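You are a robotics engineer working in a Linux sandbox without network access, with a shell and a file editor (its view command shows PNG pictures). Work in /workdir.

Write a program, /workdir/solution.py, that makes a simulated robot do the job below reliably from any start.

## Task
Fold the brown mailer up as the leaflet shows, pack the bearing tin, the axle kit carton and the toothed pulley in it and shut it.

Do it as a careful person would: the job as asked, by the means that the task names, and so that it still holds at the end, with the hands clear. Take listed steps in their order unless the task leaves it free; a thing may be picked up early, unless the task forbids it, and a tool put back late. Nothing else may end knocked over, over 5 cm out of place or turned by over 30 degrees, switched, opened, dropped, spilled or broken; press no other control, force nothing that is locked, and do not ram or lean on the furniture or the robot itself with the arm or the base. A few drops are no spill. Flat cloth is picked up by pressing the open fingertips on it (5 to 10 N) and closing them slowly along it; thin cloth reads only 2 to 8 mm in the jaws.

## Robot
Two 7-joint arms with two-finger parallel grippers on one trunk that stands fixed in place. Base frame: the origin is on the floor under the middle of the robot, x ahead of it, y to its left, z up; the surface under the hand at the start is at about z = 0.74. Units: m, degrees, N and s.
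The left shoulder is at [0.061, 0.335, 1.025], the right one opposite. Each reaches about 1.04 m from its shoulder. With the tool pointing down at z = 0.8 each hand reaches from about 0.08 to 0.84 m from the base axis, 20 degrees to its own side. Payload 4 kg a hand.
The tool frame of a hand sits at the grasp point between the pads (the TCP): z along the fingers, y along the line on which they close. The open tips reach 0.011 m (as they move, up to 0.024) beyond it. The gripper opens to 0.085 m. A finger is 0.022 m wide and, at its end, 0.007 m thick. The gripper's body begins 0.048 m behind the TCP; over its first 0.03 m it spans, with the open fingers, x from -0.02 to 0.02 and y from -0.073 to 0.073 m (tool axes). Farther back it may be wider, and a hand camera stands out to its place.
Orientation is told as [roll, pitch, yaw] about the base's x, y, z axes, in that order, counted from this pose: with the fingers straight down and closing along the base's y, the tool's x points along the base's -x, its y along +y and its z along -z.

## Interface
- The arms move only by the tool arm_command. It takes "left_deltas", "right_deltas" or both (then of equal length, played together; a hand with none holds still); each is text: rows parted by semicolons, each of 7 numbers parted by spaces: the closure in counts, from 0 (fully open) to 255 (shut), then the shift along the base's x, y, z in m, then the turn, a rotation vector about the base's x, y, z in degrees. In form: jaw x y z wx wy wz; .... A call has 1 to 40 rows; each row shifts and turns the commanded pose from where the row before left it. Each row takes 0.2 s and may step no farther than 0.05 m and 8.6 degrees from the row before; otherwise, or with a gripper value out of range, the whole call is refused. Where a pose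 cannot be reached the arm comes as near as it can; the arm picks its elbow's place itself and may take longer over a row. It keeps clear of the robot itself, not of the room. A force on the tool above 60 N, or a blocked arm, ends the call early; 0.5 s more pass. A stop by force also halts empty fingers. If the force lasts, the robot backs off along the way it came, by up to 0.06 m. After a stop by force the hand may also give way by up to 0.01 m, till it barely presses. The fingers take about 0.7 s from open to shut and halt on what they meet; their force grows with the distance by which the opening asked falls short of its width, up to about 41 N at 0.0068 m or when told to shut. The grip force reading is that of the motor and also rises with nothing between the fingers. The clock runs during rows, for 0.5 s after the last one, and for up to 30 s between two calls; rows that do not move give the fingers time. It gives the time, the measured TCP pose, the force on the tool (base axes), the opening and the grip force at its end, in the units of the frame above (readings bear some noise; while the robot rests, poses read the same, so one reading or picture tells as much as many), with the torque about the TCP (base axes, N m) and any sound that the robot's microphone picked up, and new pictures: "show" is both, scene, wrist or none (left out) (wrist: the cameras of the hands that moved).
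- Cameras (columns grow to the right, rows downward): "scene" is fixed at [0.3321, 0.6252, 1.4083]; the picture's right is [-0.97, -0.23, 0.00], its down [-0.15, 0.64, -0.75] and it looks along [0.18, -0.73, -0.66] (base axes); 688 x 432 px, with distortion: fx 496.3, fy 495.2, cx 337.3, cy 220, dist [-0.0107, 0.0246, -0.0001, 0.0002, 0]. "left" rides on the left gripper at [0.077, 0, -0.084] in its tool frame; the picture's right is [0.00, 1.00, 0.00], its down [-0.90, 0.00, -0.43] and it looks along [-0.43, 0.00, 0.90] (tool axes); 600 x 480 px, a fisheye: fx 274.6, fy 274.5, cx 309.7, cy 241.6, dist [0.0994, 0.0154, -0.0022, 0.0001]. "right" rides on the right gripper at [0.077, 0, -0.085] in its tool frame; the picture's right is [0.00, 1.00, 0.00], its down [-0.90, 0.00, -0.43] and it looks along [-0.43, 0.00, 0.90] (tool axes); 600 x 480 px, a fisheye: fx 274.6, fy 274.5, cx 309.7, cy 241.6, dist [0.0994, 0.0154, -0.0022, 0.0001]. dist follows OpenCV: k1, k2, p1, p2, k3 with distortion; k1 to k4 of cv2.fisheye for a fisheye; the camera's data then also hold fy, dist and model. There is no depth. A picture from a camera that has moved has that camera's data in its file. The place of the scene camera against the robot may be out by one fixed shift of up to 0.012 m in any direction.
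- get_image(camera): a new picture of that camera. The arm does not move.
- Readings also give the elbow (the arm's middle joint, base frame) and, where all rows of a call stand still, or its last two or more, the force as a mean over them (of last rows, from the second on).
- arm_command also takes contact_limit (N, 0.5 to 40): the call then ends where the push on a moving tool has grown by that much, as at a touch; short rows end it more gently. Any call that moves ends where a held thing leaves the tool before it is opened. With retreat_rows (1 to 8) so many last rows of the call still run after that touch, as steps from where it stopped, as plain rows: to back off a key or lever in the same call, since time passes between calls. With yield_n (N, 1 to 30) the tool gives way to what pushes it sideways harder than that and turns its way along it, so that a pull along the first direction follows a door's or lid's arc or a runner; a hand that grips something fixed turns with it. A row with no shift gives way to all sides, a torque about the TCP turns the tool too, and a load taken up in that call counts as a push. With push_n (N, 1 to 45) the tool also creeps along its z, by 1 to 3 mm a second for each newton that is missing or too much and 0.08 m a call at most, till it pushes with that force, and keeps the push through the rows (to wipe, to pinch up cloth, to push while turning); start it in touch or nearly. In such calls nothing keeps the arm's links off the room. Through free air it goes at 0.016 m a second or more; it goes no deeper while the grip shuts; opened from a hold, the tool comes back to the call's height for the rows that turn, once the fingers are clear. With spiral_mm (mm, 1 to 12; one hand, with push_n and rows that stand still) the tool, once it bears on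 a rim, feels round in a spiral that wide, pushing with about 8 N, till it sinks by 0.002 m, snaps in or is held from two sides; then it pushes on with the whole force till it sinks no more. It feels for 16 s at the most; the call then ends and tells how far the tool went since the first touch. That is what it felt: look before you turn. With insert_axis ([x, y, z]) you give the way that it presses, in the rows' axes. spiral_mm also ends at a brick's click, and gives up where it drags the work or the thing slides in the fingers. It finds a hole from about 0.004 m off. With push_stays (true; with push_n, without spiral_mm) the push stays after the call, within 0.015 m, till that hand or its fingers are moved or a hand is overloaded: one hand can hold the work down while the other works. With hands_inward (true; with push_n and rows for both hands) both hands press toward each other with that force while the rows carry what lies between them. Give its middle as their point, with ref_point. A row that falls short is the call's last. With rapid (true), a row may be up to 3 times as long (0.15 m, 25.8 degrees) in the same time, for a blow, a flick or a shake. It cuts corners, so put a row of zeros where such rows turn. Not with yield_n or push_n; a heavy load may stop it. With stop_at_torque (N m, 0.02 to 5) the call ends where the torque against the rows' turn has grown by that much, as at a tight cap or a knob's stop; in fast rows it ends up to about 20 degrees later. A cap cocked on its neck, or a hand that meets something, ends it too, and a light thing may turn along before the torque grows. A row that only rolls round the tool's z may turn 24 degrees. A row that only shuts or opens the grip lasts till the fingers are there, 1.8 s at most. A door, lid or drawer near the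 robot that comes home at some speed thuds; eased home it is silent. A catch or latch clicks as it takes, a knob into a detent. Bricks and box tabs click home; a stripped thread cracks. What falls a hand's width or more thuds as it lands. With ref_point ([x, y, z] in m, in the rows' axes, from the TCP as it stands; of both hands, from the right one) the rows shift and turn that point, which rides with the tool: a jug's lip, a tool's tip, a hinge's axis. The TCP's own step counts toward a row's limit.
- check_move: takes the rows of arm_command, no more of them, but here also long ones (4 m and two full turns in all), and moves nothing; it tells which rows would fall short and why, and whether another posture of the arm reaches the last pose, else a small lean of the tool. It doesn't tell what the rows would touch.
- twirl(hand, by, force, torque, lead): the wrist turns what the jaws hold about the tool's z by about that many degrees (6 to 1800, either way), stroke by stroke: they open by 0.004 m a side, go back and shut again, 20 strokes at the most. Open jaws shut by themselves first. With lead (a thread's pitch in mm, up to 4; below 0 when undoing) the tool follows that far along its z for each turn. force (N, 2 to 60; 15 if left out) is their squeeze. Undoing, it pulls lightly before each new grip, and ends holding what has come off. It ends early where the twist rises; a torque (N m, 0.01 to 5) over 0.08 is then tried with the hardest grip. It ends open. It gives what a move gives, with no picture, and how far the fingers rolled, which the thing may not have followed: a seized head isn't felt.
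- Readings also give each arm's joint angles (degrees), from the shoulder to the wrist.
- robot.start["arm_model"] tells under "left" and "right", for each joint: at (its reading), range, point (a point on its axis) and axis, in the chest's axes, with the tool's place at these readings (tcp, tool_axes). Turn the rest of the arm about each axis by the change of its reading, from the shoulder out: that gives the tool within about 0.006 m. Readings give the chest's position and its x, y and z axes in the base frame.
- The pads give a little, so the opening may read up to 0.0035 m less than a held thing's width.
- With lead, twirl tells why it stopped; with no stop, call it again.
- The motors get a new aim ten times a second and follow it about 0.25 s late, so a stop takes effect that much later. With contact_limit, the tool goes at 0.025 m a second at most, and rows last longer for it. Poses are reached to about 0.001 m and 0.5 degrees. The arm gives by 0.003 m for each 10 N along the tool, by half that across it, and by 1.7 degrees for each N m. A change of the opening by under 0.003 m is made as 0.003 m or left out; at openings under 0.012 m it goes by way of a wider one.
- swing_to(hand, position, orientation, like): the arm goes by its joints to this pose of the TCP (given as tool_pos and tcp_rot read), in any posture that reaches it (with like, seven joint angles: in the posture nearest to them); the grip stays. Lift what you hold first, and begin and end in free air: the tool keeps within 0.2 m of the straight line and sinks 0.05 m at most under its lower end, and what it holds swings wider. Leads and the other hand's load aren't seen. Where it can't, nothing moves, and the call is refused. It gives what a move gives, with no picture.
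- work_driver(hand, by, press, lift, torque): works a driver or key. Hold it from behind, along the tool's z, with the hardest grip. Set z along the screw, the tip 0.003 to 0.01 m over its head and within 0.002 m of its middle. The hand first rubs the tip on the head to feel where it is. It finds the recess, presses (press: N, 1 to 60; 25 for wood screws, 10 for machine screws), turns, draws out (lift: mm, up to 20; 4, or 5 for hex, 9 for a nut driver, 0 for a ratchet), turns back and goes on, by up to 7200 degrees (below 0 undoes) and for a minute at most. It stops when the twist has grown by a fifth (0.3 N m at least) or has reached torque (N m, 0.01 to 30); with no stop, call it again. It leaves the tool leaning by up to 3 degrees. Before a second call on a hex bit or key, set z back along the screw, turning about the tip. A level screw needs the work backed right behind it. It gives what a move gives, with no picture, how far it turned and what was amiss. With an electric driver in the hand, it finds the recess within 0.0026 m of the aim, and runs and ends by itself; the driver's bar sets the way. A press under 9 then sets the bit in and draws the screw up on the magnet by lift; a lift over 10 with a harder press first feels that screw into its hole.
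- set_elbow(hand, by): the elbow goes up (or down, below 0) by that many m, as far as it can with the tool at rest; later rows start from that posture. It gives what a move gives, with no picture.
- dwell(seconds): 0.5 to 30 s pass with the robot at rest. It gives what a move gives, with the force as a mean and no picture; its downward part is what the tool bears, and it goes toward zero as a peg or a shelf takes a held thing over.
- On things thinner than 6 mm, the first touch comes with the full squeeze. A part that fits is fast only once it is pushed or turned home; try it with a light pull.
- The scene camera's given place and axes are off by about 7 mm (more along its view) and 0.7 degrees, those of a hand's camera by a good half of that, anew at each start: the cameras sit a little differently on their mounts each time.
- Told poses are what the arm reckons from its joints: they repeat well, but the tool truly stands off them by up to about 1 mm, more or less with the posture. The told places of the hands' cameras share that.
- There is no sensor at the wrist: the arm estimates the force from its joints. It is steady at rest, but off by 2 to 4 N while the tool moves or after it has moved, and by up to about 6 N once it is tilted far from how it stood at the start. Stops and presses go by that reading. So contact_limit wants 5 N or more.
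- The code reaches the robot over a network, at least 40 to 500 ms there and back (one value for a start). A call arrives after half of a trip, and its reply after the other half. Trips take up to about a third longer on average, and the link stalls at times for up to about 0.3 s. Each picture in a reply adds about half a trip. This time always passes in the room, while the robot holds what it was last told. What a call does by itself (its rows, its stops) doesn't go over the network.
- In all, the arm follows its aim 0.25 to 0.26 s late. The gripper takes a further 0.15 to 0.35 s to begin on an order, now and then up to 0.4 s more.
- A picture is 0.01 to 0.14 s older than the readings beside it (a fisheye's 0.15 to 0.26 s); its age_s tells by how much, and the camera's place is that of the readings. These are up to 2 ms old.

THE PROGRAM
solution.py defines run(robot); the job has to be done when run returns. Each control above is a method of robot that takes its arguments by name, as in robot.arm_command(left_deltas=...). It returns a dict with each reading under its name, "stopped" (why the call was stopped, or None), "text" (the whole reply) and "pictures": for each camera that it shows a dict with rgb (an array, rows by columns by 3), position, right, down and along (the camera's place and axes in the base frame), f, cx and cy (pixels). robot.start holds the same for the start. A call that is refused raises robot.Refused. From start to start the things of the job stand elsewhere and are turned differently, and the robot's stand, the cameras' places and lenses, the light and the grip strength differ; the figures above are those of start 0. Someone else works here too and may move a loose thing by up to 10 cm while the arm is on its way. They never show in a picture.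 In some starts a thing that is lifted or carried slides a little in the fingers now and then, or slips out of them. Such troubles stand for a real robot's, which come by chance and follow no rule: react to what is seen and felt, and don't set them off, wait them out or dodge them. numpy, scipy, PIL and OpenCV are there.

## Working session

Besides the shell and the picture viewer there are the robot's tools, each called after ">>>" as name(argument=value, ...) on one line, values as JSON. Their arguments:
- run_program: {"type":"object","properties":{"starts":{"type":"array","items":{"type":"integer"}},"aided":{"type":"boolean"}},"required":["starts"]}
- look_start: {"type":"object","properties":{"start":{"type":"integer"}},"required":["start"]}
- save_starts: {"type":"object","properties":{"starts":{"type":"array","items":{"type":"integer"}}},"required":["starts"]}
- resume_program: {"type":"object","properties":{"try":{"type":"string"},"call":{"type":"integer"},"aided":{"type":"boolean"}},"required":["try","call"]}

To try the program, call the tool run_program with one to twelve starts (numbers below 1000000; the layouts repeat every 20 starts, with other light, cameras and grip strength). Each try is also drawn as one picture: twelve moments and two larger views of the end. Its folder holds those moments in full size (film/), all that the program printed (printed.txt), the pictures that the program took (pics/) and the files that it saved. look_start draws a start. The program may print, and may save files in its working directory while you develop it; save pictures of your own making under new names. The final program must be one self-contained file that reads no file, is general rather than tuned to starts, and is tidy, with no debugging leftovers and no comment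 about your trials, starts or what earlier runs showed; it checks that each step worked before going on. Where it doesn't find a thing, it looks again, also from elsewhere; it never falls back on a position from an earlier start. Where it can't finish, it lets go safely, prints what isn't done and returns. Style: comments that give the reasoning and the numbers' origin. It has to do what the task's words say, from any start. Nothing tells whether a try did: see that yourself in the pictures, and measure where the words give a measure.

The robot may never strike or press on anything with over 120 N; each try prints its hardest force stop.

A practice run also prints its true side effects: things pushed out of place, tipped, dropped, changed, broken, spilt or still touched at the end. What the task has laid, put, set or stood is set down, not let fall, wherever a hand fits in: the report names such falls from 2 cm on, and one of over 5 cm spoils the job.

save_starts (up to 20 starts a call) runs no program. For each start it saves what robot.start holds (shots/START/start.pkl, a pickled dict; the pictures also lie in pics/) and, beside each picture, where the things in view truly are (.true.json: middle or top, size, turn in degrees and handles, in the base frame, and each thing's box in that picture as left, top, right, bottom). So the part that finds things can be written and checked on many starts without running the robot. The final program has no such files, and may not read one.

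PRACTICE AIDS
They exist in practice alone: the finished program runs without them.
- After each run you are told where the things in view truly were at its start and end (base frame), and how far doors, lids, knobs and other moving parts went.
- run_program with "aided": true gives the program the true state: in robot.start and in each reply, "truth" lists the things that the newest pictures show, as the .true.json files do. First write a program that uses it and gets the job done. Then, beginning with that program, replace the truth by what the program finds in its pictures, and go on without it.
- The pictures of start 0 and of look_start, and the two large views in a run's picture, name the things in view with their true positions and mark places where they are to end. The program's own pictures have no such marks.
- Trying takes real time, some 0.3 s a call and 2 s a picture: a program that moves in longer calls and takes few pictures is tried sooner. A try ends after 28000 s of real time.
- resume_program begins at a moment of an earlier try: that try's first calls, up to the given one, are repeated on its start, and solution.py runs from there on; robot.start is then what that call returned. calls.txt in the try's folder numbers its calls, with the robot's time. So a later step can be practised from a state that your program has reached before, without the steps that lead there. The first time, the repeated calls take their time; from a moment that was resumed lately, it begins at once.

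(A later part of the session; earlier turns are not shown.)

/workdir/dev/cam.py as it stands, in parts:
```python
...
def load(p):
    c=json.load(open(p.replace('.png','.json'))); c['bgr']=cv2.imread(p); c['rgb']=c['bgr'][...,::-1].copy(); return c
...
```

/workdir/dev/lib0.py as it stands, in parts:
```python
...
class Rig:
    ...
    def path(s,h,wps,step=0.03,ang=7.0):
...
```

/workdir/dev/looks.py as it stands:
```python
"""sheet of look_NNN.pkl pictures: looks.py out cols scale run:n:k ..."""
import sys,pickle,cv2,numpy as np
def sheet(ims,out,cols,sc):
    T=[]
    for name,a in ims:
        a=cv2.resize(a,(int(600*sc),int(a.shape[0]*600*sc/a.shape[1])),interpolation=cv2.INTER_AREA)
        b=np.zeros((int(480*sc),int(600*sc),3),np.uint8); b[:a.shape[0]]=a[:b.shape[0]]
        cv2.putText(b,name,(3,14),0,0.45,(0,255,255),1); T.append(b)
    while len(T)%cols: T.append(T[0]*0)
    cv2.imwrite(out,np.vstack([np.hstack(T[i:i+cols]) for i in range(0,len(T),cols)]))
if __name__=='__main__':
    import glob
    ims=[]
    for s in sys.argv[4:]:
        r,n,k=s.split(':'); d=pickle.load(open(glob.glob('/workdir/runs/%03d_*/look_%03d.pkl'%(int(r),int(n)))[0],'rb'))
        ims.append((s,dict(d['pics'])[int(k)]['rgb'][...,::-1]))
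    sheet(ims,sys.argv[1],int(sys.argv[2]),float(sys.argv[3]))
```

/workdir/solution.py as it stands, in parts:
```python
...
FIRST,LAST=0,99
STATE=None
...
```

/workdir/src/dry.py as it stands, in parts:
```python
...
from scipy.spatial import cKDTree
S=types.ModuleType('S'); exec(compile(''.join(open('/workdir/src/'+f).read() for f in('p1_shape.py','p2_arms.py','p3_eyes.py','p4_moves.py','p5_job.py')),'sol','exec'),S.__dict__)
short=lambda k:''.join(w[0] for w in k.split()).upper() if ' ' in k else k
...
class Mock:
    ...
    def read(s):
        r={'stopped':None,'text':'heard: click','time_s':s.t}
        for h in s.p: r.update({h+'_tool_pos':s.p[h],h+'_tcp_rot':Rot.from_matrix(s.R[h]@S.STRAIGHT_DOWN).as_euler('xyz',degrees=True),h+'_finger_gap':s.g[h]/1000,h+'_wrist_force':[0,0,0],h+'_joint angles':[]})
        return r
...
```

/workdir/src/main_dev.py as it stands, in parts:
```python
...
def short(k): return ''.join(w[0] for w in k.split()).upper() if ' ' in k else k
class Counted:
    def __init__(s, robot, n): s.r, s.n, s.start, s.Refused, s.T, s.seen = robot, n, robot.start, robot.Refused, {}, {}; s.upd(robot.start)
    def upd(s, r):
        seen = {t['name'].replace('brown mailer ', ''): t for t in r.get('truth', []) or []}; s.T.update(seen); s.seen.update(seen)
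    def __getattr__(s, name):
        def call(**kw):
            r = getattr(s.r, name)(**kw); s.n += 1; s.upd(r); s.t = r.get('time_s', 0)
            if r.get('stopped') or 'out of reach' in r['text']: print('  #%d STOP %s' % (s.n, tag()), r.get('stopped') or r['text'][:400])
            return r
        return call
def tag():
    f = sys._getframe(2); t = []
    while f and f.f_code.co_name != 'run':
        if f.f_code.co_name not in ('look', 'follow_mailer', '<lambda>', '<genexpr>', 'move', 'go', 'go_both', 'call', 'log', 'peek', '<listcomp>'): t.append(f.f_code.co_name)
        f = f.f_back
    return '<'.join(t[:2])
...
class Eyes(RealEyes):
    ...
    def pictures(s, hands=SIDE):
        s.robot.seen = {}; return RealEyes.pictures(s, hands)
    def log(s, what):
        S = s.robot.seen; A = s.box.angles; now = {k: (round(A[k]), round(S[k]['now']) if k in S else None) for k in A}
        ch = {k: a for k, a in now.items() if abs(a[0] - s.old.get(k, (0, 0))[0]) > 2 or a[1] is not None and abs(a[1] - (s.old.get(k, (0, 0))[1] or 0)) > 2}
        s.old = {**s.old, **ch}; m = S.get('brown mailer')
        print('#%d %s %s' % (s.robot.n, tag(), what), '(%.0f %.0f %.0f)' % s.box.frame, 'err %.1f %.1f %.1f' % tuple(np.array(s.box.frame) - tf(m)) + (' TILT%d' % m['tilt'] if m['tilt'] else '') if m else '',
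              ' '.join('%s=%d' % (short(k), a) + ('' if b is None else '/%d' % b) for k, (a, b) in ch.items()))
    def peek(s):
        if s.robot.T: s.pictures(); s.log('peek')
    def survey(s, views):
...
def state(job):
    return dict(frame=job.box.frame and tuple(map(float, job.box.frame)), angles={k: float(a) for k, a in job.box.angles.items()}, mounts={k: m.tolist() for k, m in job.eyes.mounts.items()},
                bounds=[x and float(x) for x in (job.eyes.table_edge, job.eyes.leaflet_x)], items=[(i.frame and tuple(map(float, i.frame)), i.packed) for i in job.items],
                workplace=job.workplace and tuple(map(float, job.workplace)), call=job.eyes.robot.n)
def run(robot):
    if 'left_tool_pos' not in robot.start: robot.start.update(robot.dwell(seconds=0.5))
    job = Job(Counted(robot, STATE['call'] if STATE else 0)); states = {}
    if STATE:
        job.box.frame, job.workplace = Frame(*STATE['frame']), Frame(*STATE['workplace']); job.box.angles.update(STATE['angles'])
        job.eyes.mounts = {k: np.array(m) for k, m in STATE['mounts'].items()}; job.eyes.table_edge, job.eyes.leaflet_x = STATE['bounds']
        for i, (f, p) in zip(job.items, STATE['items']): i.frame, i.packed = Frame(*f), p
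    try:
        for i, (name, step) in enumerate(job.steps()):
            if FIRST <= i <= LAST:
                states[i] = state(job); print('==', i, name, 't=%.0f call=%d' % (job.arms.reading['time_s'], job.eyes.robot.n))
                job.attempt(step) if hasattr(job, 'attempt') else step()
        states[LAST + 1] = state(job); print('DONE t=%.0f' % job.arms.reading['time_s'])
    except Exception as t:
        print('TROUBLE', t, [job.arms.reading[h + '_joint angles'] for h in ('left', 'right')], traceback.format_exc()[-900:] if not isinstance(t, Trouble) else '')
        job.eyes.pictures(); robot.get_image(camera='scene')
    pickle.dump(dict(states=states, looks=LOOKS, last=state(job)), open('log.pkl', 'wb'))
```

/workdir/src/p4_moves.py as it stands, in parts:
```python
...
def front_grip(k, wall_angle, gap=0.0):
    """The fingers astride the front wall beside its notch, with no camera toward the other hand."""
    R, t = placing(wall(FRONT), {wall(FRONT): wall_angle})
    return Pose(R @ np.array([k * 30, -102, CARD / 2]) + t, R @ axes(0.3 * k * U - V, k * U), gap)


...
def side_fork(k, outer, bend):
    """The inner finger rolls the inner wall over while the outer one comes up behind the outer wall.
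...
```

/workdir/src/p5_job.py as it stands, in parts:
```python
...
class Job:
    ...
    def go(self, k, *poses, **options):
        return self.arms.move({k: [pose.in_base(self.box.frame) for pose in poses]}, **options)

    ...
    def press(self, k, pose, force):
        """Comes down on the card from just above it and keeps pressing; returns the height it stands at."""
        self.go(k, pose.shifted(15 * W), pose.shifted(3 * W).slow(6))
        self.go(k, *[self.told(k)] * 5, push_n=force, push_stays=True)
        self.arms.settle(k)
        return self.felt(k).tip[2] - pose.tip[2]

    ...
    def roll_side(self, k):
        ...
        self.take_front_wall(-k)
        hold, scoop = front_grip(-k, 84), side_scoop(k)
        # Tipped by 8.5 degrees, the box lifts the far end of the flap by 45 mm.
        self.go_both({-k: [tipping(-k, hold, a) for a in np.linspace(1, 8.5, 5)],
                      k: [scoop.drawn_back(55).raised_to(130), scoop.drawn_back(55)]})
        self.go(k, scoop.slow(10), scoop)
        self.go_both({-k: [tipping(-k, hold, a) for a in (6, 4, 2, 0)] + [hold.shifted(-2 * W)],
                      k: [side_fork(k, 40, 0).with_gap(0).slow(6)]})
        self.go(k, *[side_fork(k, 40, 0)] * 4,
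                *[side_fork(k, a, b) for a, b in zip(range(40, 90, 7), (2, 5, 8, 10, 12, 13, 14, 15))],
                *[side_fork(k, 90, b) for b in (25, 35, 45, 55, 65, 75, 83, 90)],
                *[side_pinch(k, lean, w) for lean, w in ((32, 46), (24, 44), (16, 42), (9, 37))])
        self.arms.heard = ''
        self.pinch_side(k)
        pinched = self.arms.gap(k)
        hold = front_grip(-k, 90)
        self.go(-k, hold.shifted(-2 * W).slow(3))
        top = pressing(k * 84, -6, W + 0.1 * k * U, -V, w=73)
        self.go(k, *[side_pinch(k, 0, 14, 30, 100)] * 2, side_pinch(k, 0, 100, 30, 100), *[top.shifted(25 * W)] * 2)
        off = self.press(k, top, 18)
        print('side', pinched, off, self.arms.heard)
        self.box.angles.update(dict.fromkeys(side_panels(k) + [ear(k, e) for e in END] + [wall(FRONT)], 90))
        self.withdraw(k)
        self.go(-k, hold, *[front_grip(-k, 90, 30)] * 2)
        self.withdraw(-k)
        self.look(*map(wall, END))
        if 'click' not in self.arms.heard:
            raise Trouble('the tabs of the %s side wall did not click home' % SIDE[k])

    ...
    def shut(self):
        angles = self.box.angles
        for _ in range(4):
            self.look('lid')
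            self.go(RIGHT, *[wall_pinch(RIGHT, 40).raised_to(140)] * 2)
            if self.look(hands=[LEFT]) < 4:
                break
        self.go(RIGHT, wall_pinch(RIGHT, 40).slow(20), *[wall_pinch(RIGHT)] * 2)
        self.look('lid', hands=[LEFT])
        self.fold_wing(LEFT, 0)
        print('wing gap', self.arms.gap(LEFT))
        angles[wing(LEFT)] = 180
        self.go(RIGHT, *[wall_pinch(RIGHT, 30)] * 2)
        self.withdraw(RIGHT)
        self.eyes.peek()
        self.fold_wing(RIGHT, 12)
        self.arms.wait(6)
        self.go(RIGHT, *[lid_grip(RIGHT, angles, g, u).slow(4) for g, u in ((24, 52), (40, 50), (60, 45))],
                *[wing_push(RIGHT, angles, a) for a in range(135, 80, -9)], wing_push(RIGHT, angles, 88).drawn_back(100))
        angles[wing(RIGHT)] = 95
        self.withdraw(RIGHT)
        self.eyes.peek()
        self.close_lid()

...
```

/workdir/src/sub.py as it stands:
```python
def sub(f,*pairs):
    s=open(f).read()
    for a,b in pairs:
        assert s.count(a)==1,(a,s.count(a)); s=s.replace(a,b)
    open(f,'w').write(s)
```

```bash
cd /workdir
grep -h "side\|pinch\|nudge" runs/028*/printed.txt | head -20; tail -8 runs/030_start3/calls.txt | cut -c1-260; ls runs/030_start3/film runs/030_start3/pics | tail -22 | tr '\n' ' '; python3 - <<'E'
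import sys,cv2,glob; sys.path[:0]=['dev']
from looks import sheet
ims=[]
for s in (3,4):
    f=sorted(glob.glob(f'runs/030_start{s}/pics/*.png'))[-3:]
    ims+=[(x[5:],cv2.imread(x)) for x in f]
sheet(ims,'/tmp/a.png',3,0.9)
E
```

```text
nudge [-0.1  0.3  0.2] [-0.5 -0.2 -1.5]
== 6 roll the right side wall in t=406
3 roll_side  | 471 3 -90 
4 take_front_wall<roll_side BW=87 FW=87 LBE=94 lid=8 | 471 3 -90 
5 roll_side BW=83 FW=84 RIW=31 ROW=90 RWT=86 | 473 3 -90 
pinch 9.2
side 9.2 -1.5673191608108823  click, click
6 roll_side RBE=90 RFE=90 RIW=96 RWT=83 | 473 3 -90 
== 7 roll the left side wall in t=464
7 roll_side  | 473 3 -90 
8 take_front_wall<roll_side FW=90 | 473 3 -90 
9 roll_side FW=85 LFE=89 LIW=35 LLW=20 LOW=86 LWT=84 | 479 -13 -100 
pinch 10.4
side 10.4 -1.674908715460731  click, click
10 roll_side LBE=90 LIW=97 LLW=4 LOW=90 | 479 -13 -100 
77 155.9 s get_image
78 161.2 s arm_command
79 163.0 s arm_command
80 164.8 s arm_command
81 169.0 s arm_command
82 169.0 s get_image
83 169.2 s get_image
84 169.4 s get_image
084_right.json 084_right.png 085_left.json 085_left.png 088_right.json 088_right.png 089_left.json 089_left.png 091_right.json 091_right.png 092_left.json 092_left.png 096_right.json 096_right.png 097_left.json 097_left.png 103_right.json 103_right.png 104_left.json 104_left.png 105_scene.json 105_scene.png 
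```

View /tmp/a.png

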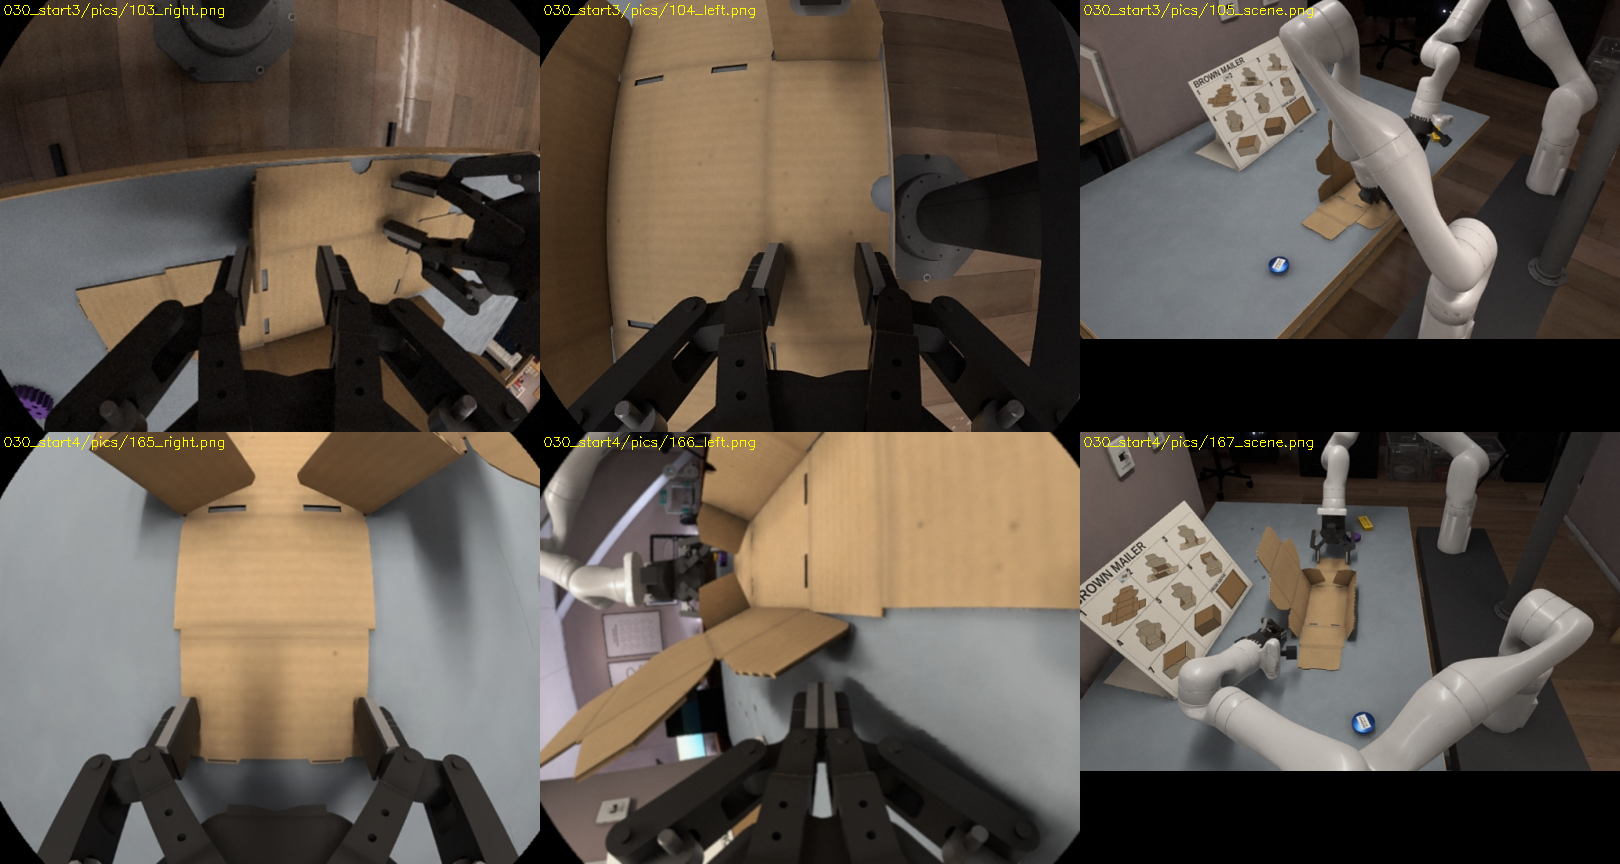

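```bash
cd /workdir/src; python3 - <<'E'
from sub import sub
sub('main_dev.py',
('''class Counted:''','''LOG = open('log.txt', 'w'); JOINTS = open('joints.txt', 'w'); say = print
def print(*a, **k): say(*a, file=LOG, flush=True, **k)
class Counted:'''),
('''r.get('stopped') or r['text'][:400])
''','''(r.get('stopped') or '')[:70] if 'left the tool' in r['text'] else r['text'][:1100].replace('\\n', '; '))
            if 'left_elbow' in r: say(s.n, name, tag(), *[np.int32(np.round(np.array(r[h + x]) * f)) for h in ('left', 'right') for x, f in (('_joint angles', 1), ('_elbow', 1000), ('_wrist_force', 1))], file=JOINTS, flush=True)
'''),
('''    job = Job(Counted(''','''    FIRST, LAST, STATE = min(PLANS, key=lambda p: abs(p[2]['t'] - robot.start['time_s']) if p[2] else 0)
    job = Job(Counted('''),
("call=job.eyes.robot.n)\n","call=job.eyes.robot.n, t=job.arms.reading['time_s'])\n"),
("print('DONE t=%.0f' % job.arms.reading['time_s'])","print('DONE t=%.0f' % job.arms.reading['time_s']); say('DONE')"),
("        job.eyes.pictures(); robot.get_image","        say('TROUBLE in', name, str(t)[:100]); job.eyes.pictures(); robot.get_image"))
sub('p5_job.py',
('''(9, 37))])
''','''(9, 37))])
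        self.eyes.peek()
'''),
('''        self.go(k, *[side_fork(k, 40, 0)] * 4,
''','''        self.eyes.peek()
        self.go(k, *[side_fork(k, 40, 0)] * 4,
'''),
('''        hold = front_grip(-k, 90)
''','''        self.eyes.peek()
        hold = front_grip(-k, 90)
'''),
('''        off = self.press(k, top, 18)
''','''        self.eyes.peek()
        off = self.press(k, top, 18)
'''))
sub('main_dev.py',("if s.robot.T: s.pictures(); s.log('peek')","if s.robot.T: s.pictures(); s.robot.get_image(camera='scene'); s.log('peek')"))
E
cat > build.sh <<'E'
#!/bin/bash
# build.sh [first:last[:RUNDIR] ...] : dev build (real eyes + logging to log.txt); RUNDIR gives the state to resume from
cd /workdir/src; (cat p1_shape.py p2_arms.py p3_eyes.py p4_moves.py p5_job.py; python3 - "$@" <<'P'
import pickle,sys
P=[]
for a in sys.argv[1:] or ['0:99']:
    f,l,*r=a.split(':'); s=None
    if r:
        s=pickle.load(open('/workdir/runs/%s/log.pkl'%r[0],'rb'))['states'][int(f)]
        s['t']=float(open('/workdir/runs/%s/calls.txt'%r[0]).read().split('\n%d '%s['call'])[1].split()[0]); print(r[0],'resume at call',s['call'],s['t'],file=sys.stderr)
    P.append((int(f),int(l),s))
print('PLANS=',P)
P
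cat main_dev.py) > ../solution.py; python3 -m py_compile ../solution.py
E
./build.sh 3:3:030_start3 5:5:030_start4 6:6:030_start19
```

```text
030_start3 resume at call 67 143.7
030_start4 resume at call 122 357.5
030_start19 resume at call 161 433.0
```

>>> resume_program(try="030_start3", call=67, aided=true)

```text
start 3: the program ran to its end; ended at 217 s after 30 calls; force stops 0; side effects: none; picture: runs/031_start3/film.png
truly, at the start (base frame, m): brown mailer middle [0.493, 0.085, 0.741], turned -62.0 degrees; bearing tin middle [0.465, 0.377, 0.748], turned -74.0 degrees; brown mailer inside top [0.496, 0.087, 0.743], turned -62.0 degrees; axle kit carton middle [0.469, -0.22, 0.748], turned -49.0 degrees; toothed pulley middle [0.568, -0.25, 0.748], turned -108.0 degrees; brown mailer right inner wall middle [0.587, -0.089, 0.741], turned to 0.0 degrees (shut 90.0, open 0.0); brown mailer right front ear middle [0.467, -0.055, 0.741], turned to -0.0 degrees (shut 90.0, open 0.0); brown mailer right wall top middle [0.57, -0.057, 0.741], turned to 0.0 degrees (shut 90.0, open 0.0); brown mailer right outer wall middle [0.551, -0.023, 0.741], turned to -0.0 degrees (shut 90.0, open 0.0); brown mailer left outer wall middle [0.434, 0.193, 0.741], turned to -0.0 degrees (shut 90.0, open 0.0); brown mailer left wall top middle [0.416, 0.226, 0.741], turned to 0.0 degrees (shut 90.0, open 0.0); brown mailer right back ear middle [0.624, 0.031, 0.741], turned to 0.0 degrees (shut 90.0, open 0.0); brown mailer left front ear middle [0.362, 0.139, 0.741], turned to -0.0 degrees (shut 90.0, open 0.0); brown mailer front wall middle [0.413, 0.041, 0.741], turned to 0.0 degrees (shut 90.0, open 0.0); brown mailer left inner wall middle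 [0.398, 0.259, 0.741], turned to 0.0 degrees (shut 90.0, open 0.0); brown mailer left back ear middle [0.519, 0.224, 0.741], turned to 0.0 degrees (shut 90.0, open 0.0)
truly, at the end (base frame, m): brown mailer middle [0.47, 0.0, 0.741], turned -91.0 degrees; bearing tin middle [0.465, 0.377, 0.748], turned -74.0 degrees; brown mailer inside top [0.474, 0.0, 0.743], turned -91.0 degrees; axle kit carton middle [0.44, -0.38, 0.748], turned -49.0 degrees; toothed pulley middle [0.56, -0.36, 0.748], turned -107.0 degrees; brown mailer left lid wing middle [0.546, 0.101, 0.864], turned to 0.2 degrees (shut 90.0, open 0.0); brown mailer right lid wing middle [0.543, -0.104, 0.864], turned to 0.3 degrees (shut 90.0, open 0.0); brown mailer left inner wall middle [0.472, 0.198, 0.742], turned to 0.3 degrees (shut 90.0, open 0.0); brown mailer left wall top middle [0.472, 0.161, 0.742], turned to -0.0 degrees (shut 90.0, open 0.0); brown mailer left front ear middle [0.41, 0.11, 0.774], turned to -6.5 degrees (shut 90.0, open 0.0); brown mailer right inner wall middle [0.468, -0.198, 0.742], turned to -0.0 degrees (shut 90.0, open 0.0); brown mailer right wall top middle [0.468, -0.161, 0.742], turned to 0.0 degrees (shut 90.0, open 0.0); brown mailer right front ear middle [0.41, -0.11, 0.775], turned to 0.8 degrees (shut 90.0, open 0.0); brown mailer left back ear middle [0.536, 0.109, 0.774], turned to -7.6 degrees (shut 90.0, open 0.0); brown mailer left outer wall middle [0.471, 0.123, 0.742], turned to 0.2 degrees (shut 90.0, open 0.0); brown mailer right back ear middle [0.53, -0.111, 0.774], turned to -0.5 degrees (shut 90.0, open 0.0)
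truly, parts that move: brown mailer right inner wall turns from 90 (shut) to 0 (open) degrees: 0 at the start, 0 to 0 on the way, -0 at the end; brown mailer right front ear turns from 90 (shut) to 0 (open) degrees: -0 at the start, -25.7 to 88.1 on the way, 0.8 at the end; brown mailer right wall top turns from 90 (shut) to 0 (open) degrees: 0 at the start, 0 to 0 on the way, 0 at the end; brown mailer right outer wall turns from 90 (shut) to 0 (open) degrees: -0 at the start, -0 to 0.2 on the way, 0.2 at the end; brown mailer left outer wall turns from 90 (shut) to 0 (open) degrees: -0 at the start, -0.8 to 0.3 on the way, 0.2 at the end; brown mailer left wall top turns from 90 (shut) to 0 (open) degrees: 0 at the start, -0.3 to 0.5 on the way, -0 at the end; brown mailer right back ear turns from 90 (shut) to 0 (open) degrees: 0 at the start, -25 to 88.2 on the way, -0.5 at the end; brown mailer left front ear turns from 90 (shut) to 0 (open) degrees: -0 at the start, -17.5 to 1.3 on the way, -6.5 at the end
DONE
```

>>> resume_program(try="030_start4", call=122, aided=true)

```text
start 4: the program ran to its end; ended at 462 s after 30 calls; force stops 0; side effects: none; picture: runs/032_start4/film.png
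truly, at the start (base frame, m): brown mailer middle [0.435, 0.016, 0.741], turned -5.0 degrees; bearing tin middle [0.354, 0.375, 0.748], turned -66.0 degrees; brown mailer inside top [0.435, 0.02, 0.743], turned -5.0 degrees; axle kit carton middle [0.318, -0.217, 0.748], turned 109.0 degrees; toothed pulley middle [0.406, -0.261, 0.748], turned -117.0 degrees; brown mailer right lid wing middle [0.552, 0.187, 0.741], turned to 0.0 degrees (shut 90.0, open 0.0); brown mailer lid middle [0.45, 0.196, 0.741], turned to -0.0 degrees (shut 90.0, open 0.0); brown mailer right back ear middle [0.552, 0.096, 0.741], turned to 0.0 degrees (shut 90.0, open 0.0); brown mailer back wall middle [0.442, 0.107, 0.741], turned to -0.0 degrees (shut 90.0, open 0.0); brown mailer tuck flap middle [0.456, 0.281, 0.741], turned to -0.0 degrees (shut 90.0, open 0.0); brown mailer left lid wing middle [0.347, 0.204, 0.741], turned to 0.0 degrees (shut 90.0, open 0.0); brown mailer right outer wall middle [0.558, 0.006, 0.741], turned to -0.0 degrees (shut 90.0, open 0.0); brown mailer right front ear middle [0.538, -0.083, 0.741], turned to -0.0 degrees (shut 90.0, open 0.0); brown mailer left back ear middle [0.333, 0.114, 0.741], turned to 0.0 degrees (shut 90.0, open 0.0); brown mailer right wall top middle [0.595, 0.003, 0.741], turned to 0.0 degrees (shut 90.0, open 0.0); brown mailer front wall middle [0.428, -0.075, 0.741], turned to 0.0 degrees (shut 90.0, open 0.0)
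truly, at the end (base frame, m): brown mailer middle [0.465, 0.001, 0.741], turned -90.0 degrees; bearing tin middle [0.354, 0.375, 0.748], turned -66.0 degrees; brown mailer inside top [0.469, 0.001, 0.743], turned -90.0 degrees; axle kit carton middle [0.361, -0.46, 0.748], turned 109.0 degrees; toothed pulley middle [0.401, -0.36, 0.748], turned -116.0 degrees; brown mailer right lid wing middle [0.531, -0.102, 0.865], turned to 0.2 degrees (shut 90.0, open 0.0); brown mailer left lid wing middle [0.532, 0.103, 0.865], turned to 0.1 degrees (shut 90.0, open 0.0); brown mailer right inner wall middle [0.464, -0.197, 0.742], turned to 0.3 degrees (shut 90.0, open 0.0); brown mailer right wall top middle [0.464, -0.16, 0.742], turned to -0.3 degrees (shut 90.0, open 0.0); brown mailer left inner wall middle [0.466, 0.199, 0.742], turned to 0.2 degrees (shut 90.0, open 0.0); brown mailer left wall top middle [0.466, 0.162, 0.742], turned to -0.2 degrees (shut 90.0, open 0.0); brown mailer right front ear middle [0.42, -0.08, 0.781], turned to 98.3 degrees (shut 90.0, open 0.0); brown mailer right outer wall middle [0.465, -0.122, 0.742], turned to 0.0 degrees (shut 90.0, open 0.0); brown mailer right back ear middle [0.499, -0.082, 0.776], turned to 95.1 degrees (shut 90.0, open 0.0); brown mailer left front ear middle [0.421, 0.081, 0.781], turned to 100.9 degrees (shut 90.0, open 0.0); brown mailer left outer wall middle [0.466, 0.124, 0.742], turned to 0.0 degrees (shut 90.0, open 0.0)
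truly, parts that move: brown mailer right lid wing turns from 90 (shut) to 0 (open) degrees: 0 at the start, 0 to 0.3 on the way, 0.2 at the end; brown mailer lid turns from 90 (shut) to 0 (open) degrees: -0 at the start, -0 to 0.1 on the way, 0.1 at the end; brown mailer right back ear turns from 90 (shut) to 0 (open) degrees: 0 at the start, -25.7 to 159.6 on the way, 95.1 at the end; brown mailer back wall turns from 90 (shut) to 0 (open) degrees: -0 at the start, -0 to 144.5 on the way, 92.4 at the end; brown mailer tuck flap turns from 90 (shut) to 0 (open) degrees: -0 at the start, -0 to -0 on the way, -0 at the end; brown mailer left lid wing turns from 90 (shut) to 0 (open) degrees: 0 at the start, 0 to 0.1 on the way, 0.1 at the end; brown mailer right outer wall turns from 90 (shut) to 0 (open) degrees: -0 at the start, -0 to 0.6 on the way, 0 at the end; brown mailer right front ear turns from 90 (shut) to 0 (open) degrees: -0 at the start, -26.1 to 164.4 on the way, 98.3 at the end
DONE
```

>>> resume_program(try="030_start19", call=161, aided=true)

```text
start 19: the program ran to its end; ended at 497 s after 41 calls; force stops 0; side effects: none; picture: runs/033_start19/film.png
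truly, at the start (base frame, m): brown mailer middle [0.47, -0.15, 0.741], turned 42.0 degrees; bearing tin middle [0.448, 0.204, 0.748], turned -69.0 degrees; brown mailer inside top [0.467, -0.147, 0.743], turned 42.0 degrees; axle kit carton middle [0.411, -0.405, 0.748], turned -150.0 degrees; toothed pulley middle [0.521, -0.416, 0.748], turned -103.0 degrees; brown mailer lid middle [0.35, -0.015, 0.741], turned to -0.0 degrees (shut 90.0, open 0.0); brown mailer right lid wing middle [0.427, 0.053, 0.741], turned to 0.0 degrees (shut 90.0, open 0.0); brown mailer tuck flap middle [0.293, 0.049, 0.741], turned to -0.0 degrees (shut 90.0, open 0.0); brown mailer back wall middle [0.409, -0.081, 0.741], turned to -0.0 degrees (shut 90.0, open 0.0); brown mailer right back ear middle [0.493, -0.009, 0.741], turned to 0.0 degrees (shut 90.0, open 0.0); brown mailer left lid wing middle [0.273, -0.083, 0.741], turned to 0.0 degrees (shut 90.0, open 0.0); brown mailer left back ear middle [0.328, -0.156, 0.741], turned to 0.0 degrees (shut 90.0, open 0.0); brown mailer right outer wall middle [0.562, -0.068, 0.741], turned to -0.0 degrees (shut 90.0, open 0.0); brown mailer right wall top middle [0.59, -0.043, 0.741], turned to 0.0 degrees (shut 90.0, open 0.0); brown mailer left front ear middle [0.447, -0.29, 0.741], turned to -0.0 degrees (shut 90.0, open 0.0); brown mailer right inner wall middle [0.618, -0.018, 0.741], turned to 0.0 degrees (shut 90.0, open 0.0)
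truly, at the end (base frame, m): brown mailer middle [0.476, 0.0, 0.741], turned -91.0 degrees; bearing tin middle [0.44, 0.339, 0.748], turned -69.0 degrees; brown mailer inside top [0.48, 0.0, 0.743], turned -91.0 degrees; axle kit carton middle [0.411, -0.405, 0.748], turned -150.0 degrees; toothed pulley middle [0.521, -0.416, 0.748], turned -103.0 degrees; brown mailer right lid wing middle [0.546, -0.104, 0.864], turned to 0.2 degrees (shut 90.0, open 0.0); brown mailer left lid wing middle [0.55, 0.101, 0.864], turned to 0.1 degrees (shut 90.0, open 0.0); brown mailer right wall top middle [0.474, -0.085, 0.811], turned to 74.6 degrees (shut 90.0, open 0.0); brown mailer left inner wall middle [0.48, 0.198, 0.743], turned to 0.6 degrees (shut 90.0, open 0.0); brown mailer left wall top middle [0.479, 0.161, 0.742], turned to 0.8 degrees (shut 90.0, open 0.0); brown mailer right outer wall middle [0.474, -0.088, 0.776], turned to 89.8 degrees (shut 90.0, open 0.0); brown mailer right inner wall middle [0.474, -0.081, 0.778], turned to 104.6 degrees (shut 90.0, open 0.0); brown mailer right front ear middle [0.443, -0.084, 0.775], turned to 89.5 degrees (shut 90.0, open 0.0); brown mailer right back ear middle [0.51, -0.085, 0.778], turned to 89.5 degrees (shut 90.0, open 0.0); brown mailer left outer wall middle [0.478, 0.123, 0.742], turned to 0.3 degrees (shut 90.0, open 0.0); brown mailer left front ear middle [0.446, 0.082, 0.775], turned to 98.9 degrees (shut 90.0, open 0.0)
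truly, parts that move: brown mailer lid turns from 90 (shut) to 0 (open) degrees: -0 at the start, -0 to 0.1 on the way, -0 at the end; brown mailer right lid wing turns from 90 (shut) to 0 (open) degrees: 0 at the start, 0 to 0.3 on the way, 0.2 at the end; brown mailer tuck flap turns from 90 (shut) to 0 (open) degrees: -0 at the start, -0 to -0 on the way, -0 at the end; brown mailer back wall turns from 90 (shut) to 0 (open) degrees: -0 at the start, -0.1 to 144.8 on the way, 82.7 at the end; brown mailer right back ear turns from 90 (shut) to 0 (open) degrees: 0 at the start, -25.2 to 156.7 on the way, 89.5 at the end; brown mailer left lid wing turns from 90 (shut) to 0 (open) degrees: 0 at the start, 0 to 0.2 on the way, 0.1 at the end; brown mailer left back ear turns from 90 (shut) to 0 (open) degrees: 0 at the start, -19.5 to 164.1 on the way, 97.9 at the end; brown mailer right outer wall turns from 90 (shut) to 0 (open) degrees: -0 at the start, -0 to 90.8 on the way, 89.8 at the end
TROUBLE in roll the right side wall in the tabs of the right side wall did not click home
```

```bash
cd /workdir; ls; ls src dev; wc -l src/*.py
```

```text
__pycache__
dev
pics
runs
shots
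solution.py
src
start0
dev:
ba.py
cam.py
clear.py
e1.py
e10.py
e2.py
e3.py
e4.py
e5.py
e6.py
e7.py
e8.py
e9.py
geo.py
geom.py
grip.py
job.py
leaf.py
lib0.py
lib1.py
looks.py
mk.sh
moves.py
outl.py
sheet.py
t1.py
t2.py
t3.py
t4.py
t5.py
top.py
v
vis.py

src:
build.sh
dry.py
good_028.py
main_dev.py
old_p5.py
p1_shape.py
p2_arms.py
p3_eyes.py
p4_moves.py
p5_job.py
stub_eyes.py
sub.py
x1.py
x2.py
    76 src/dry.py
  1100 src/good_028.py
    75 src/main_dev.py
   544 src/old_p5.py
   179 src/p1_shape.py
   154 src/p2_arms.py
   336 src/p3_eyes.py
   160 src/p4_moves.py
   624 src/p5_job.py
    54 src/stub_eyes.py
     5 src/sub.py
    20 src/x1.py
    11 src/x2.py
  3338 total
```

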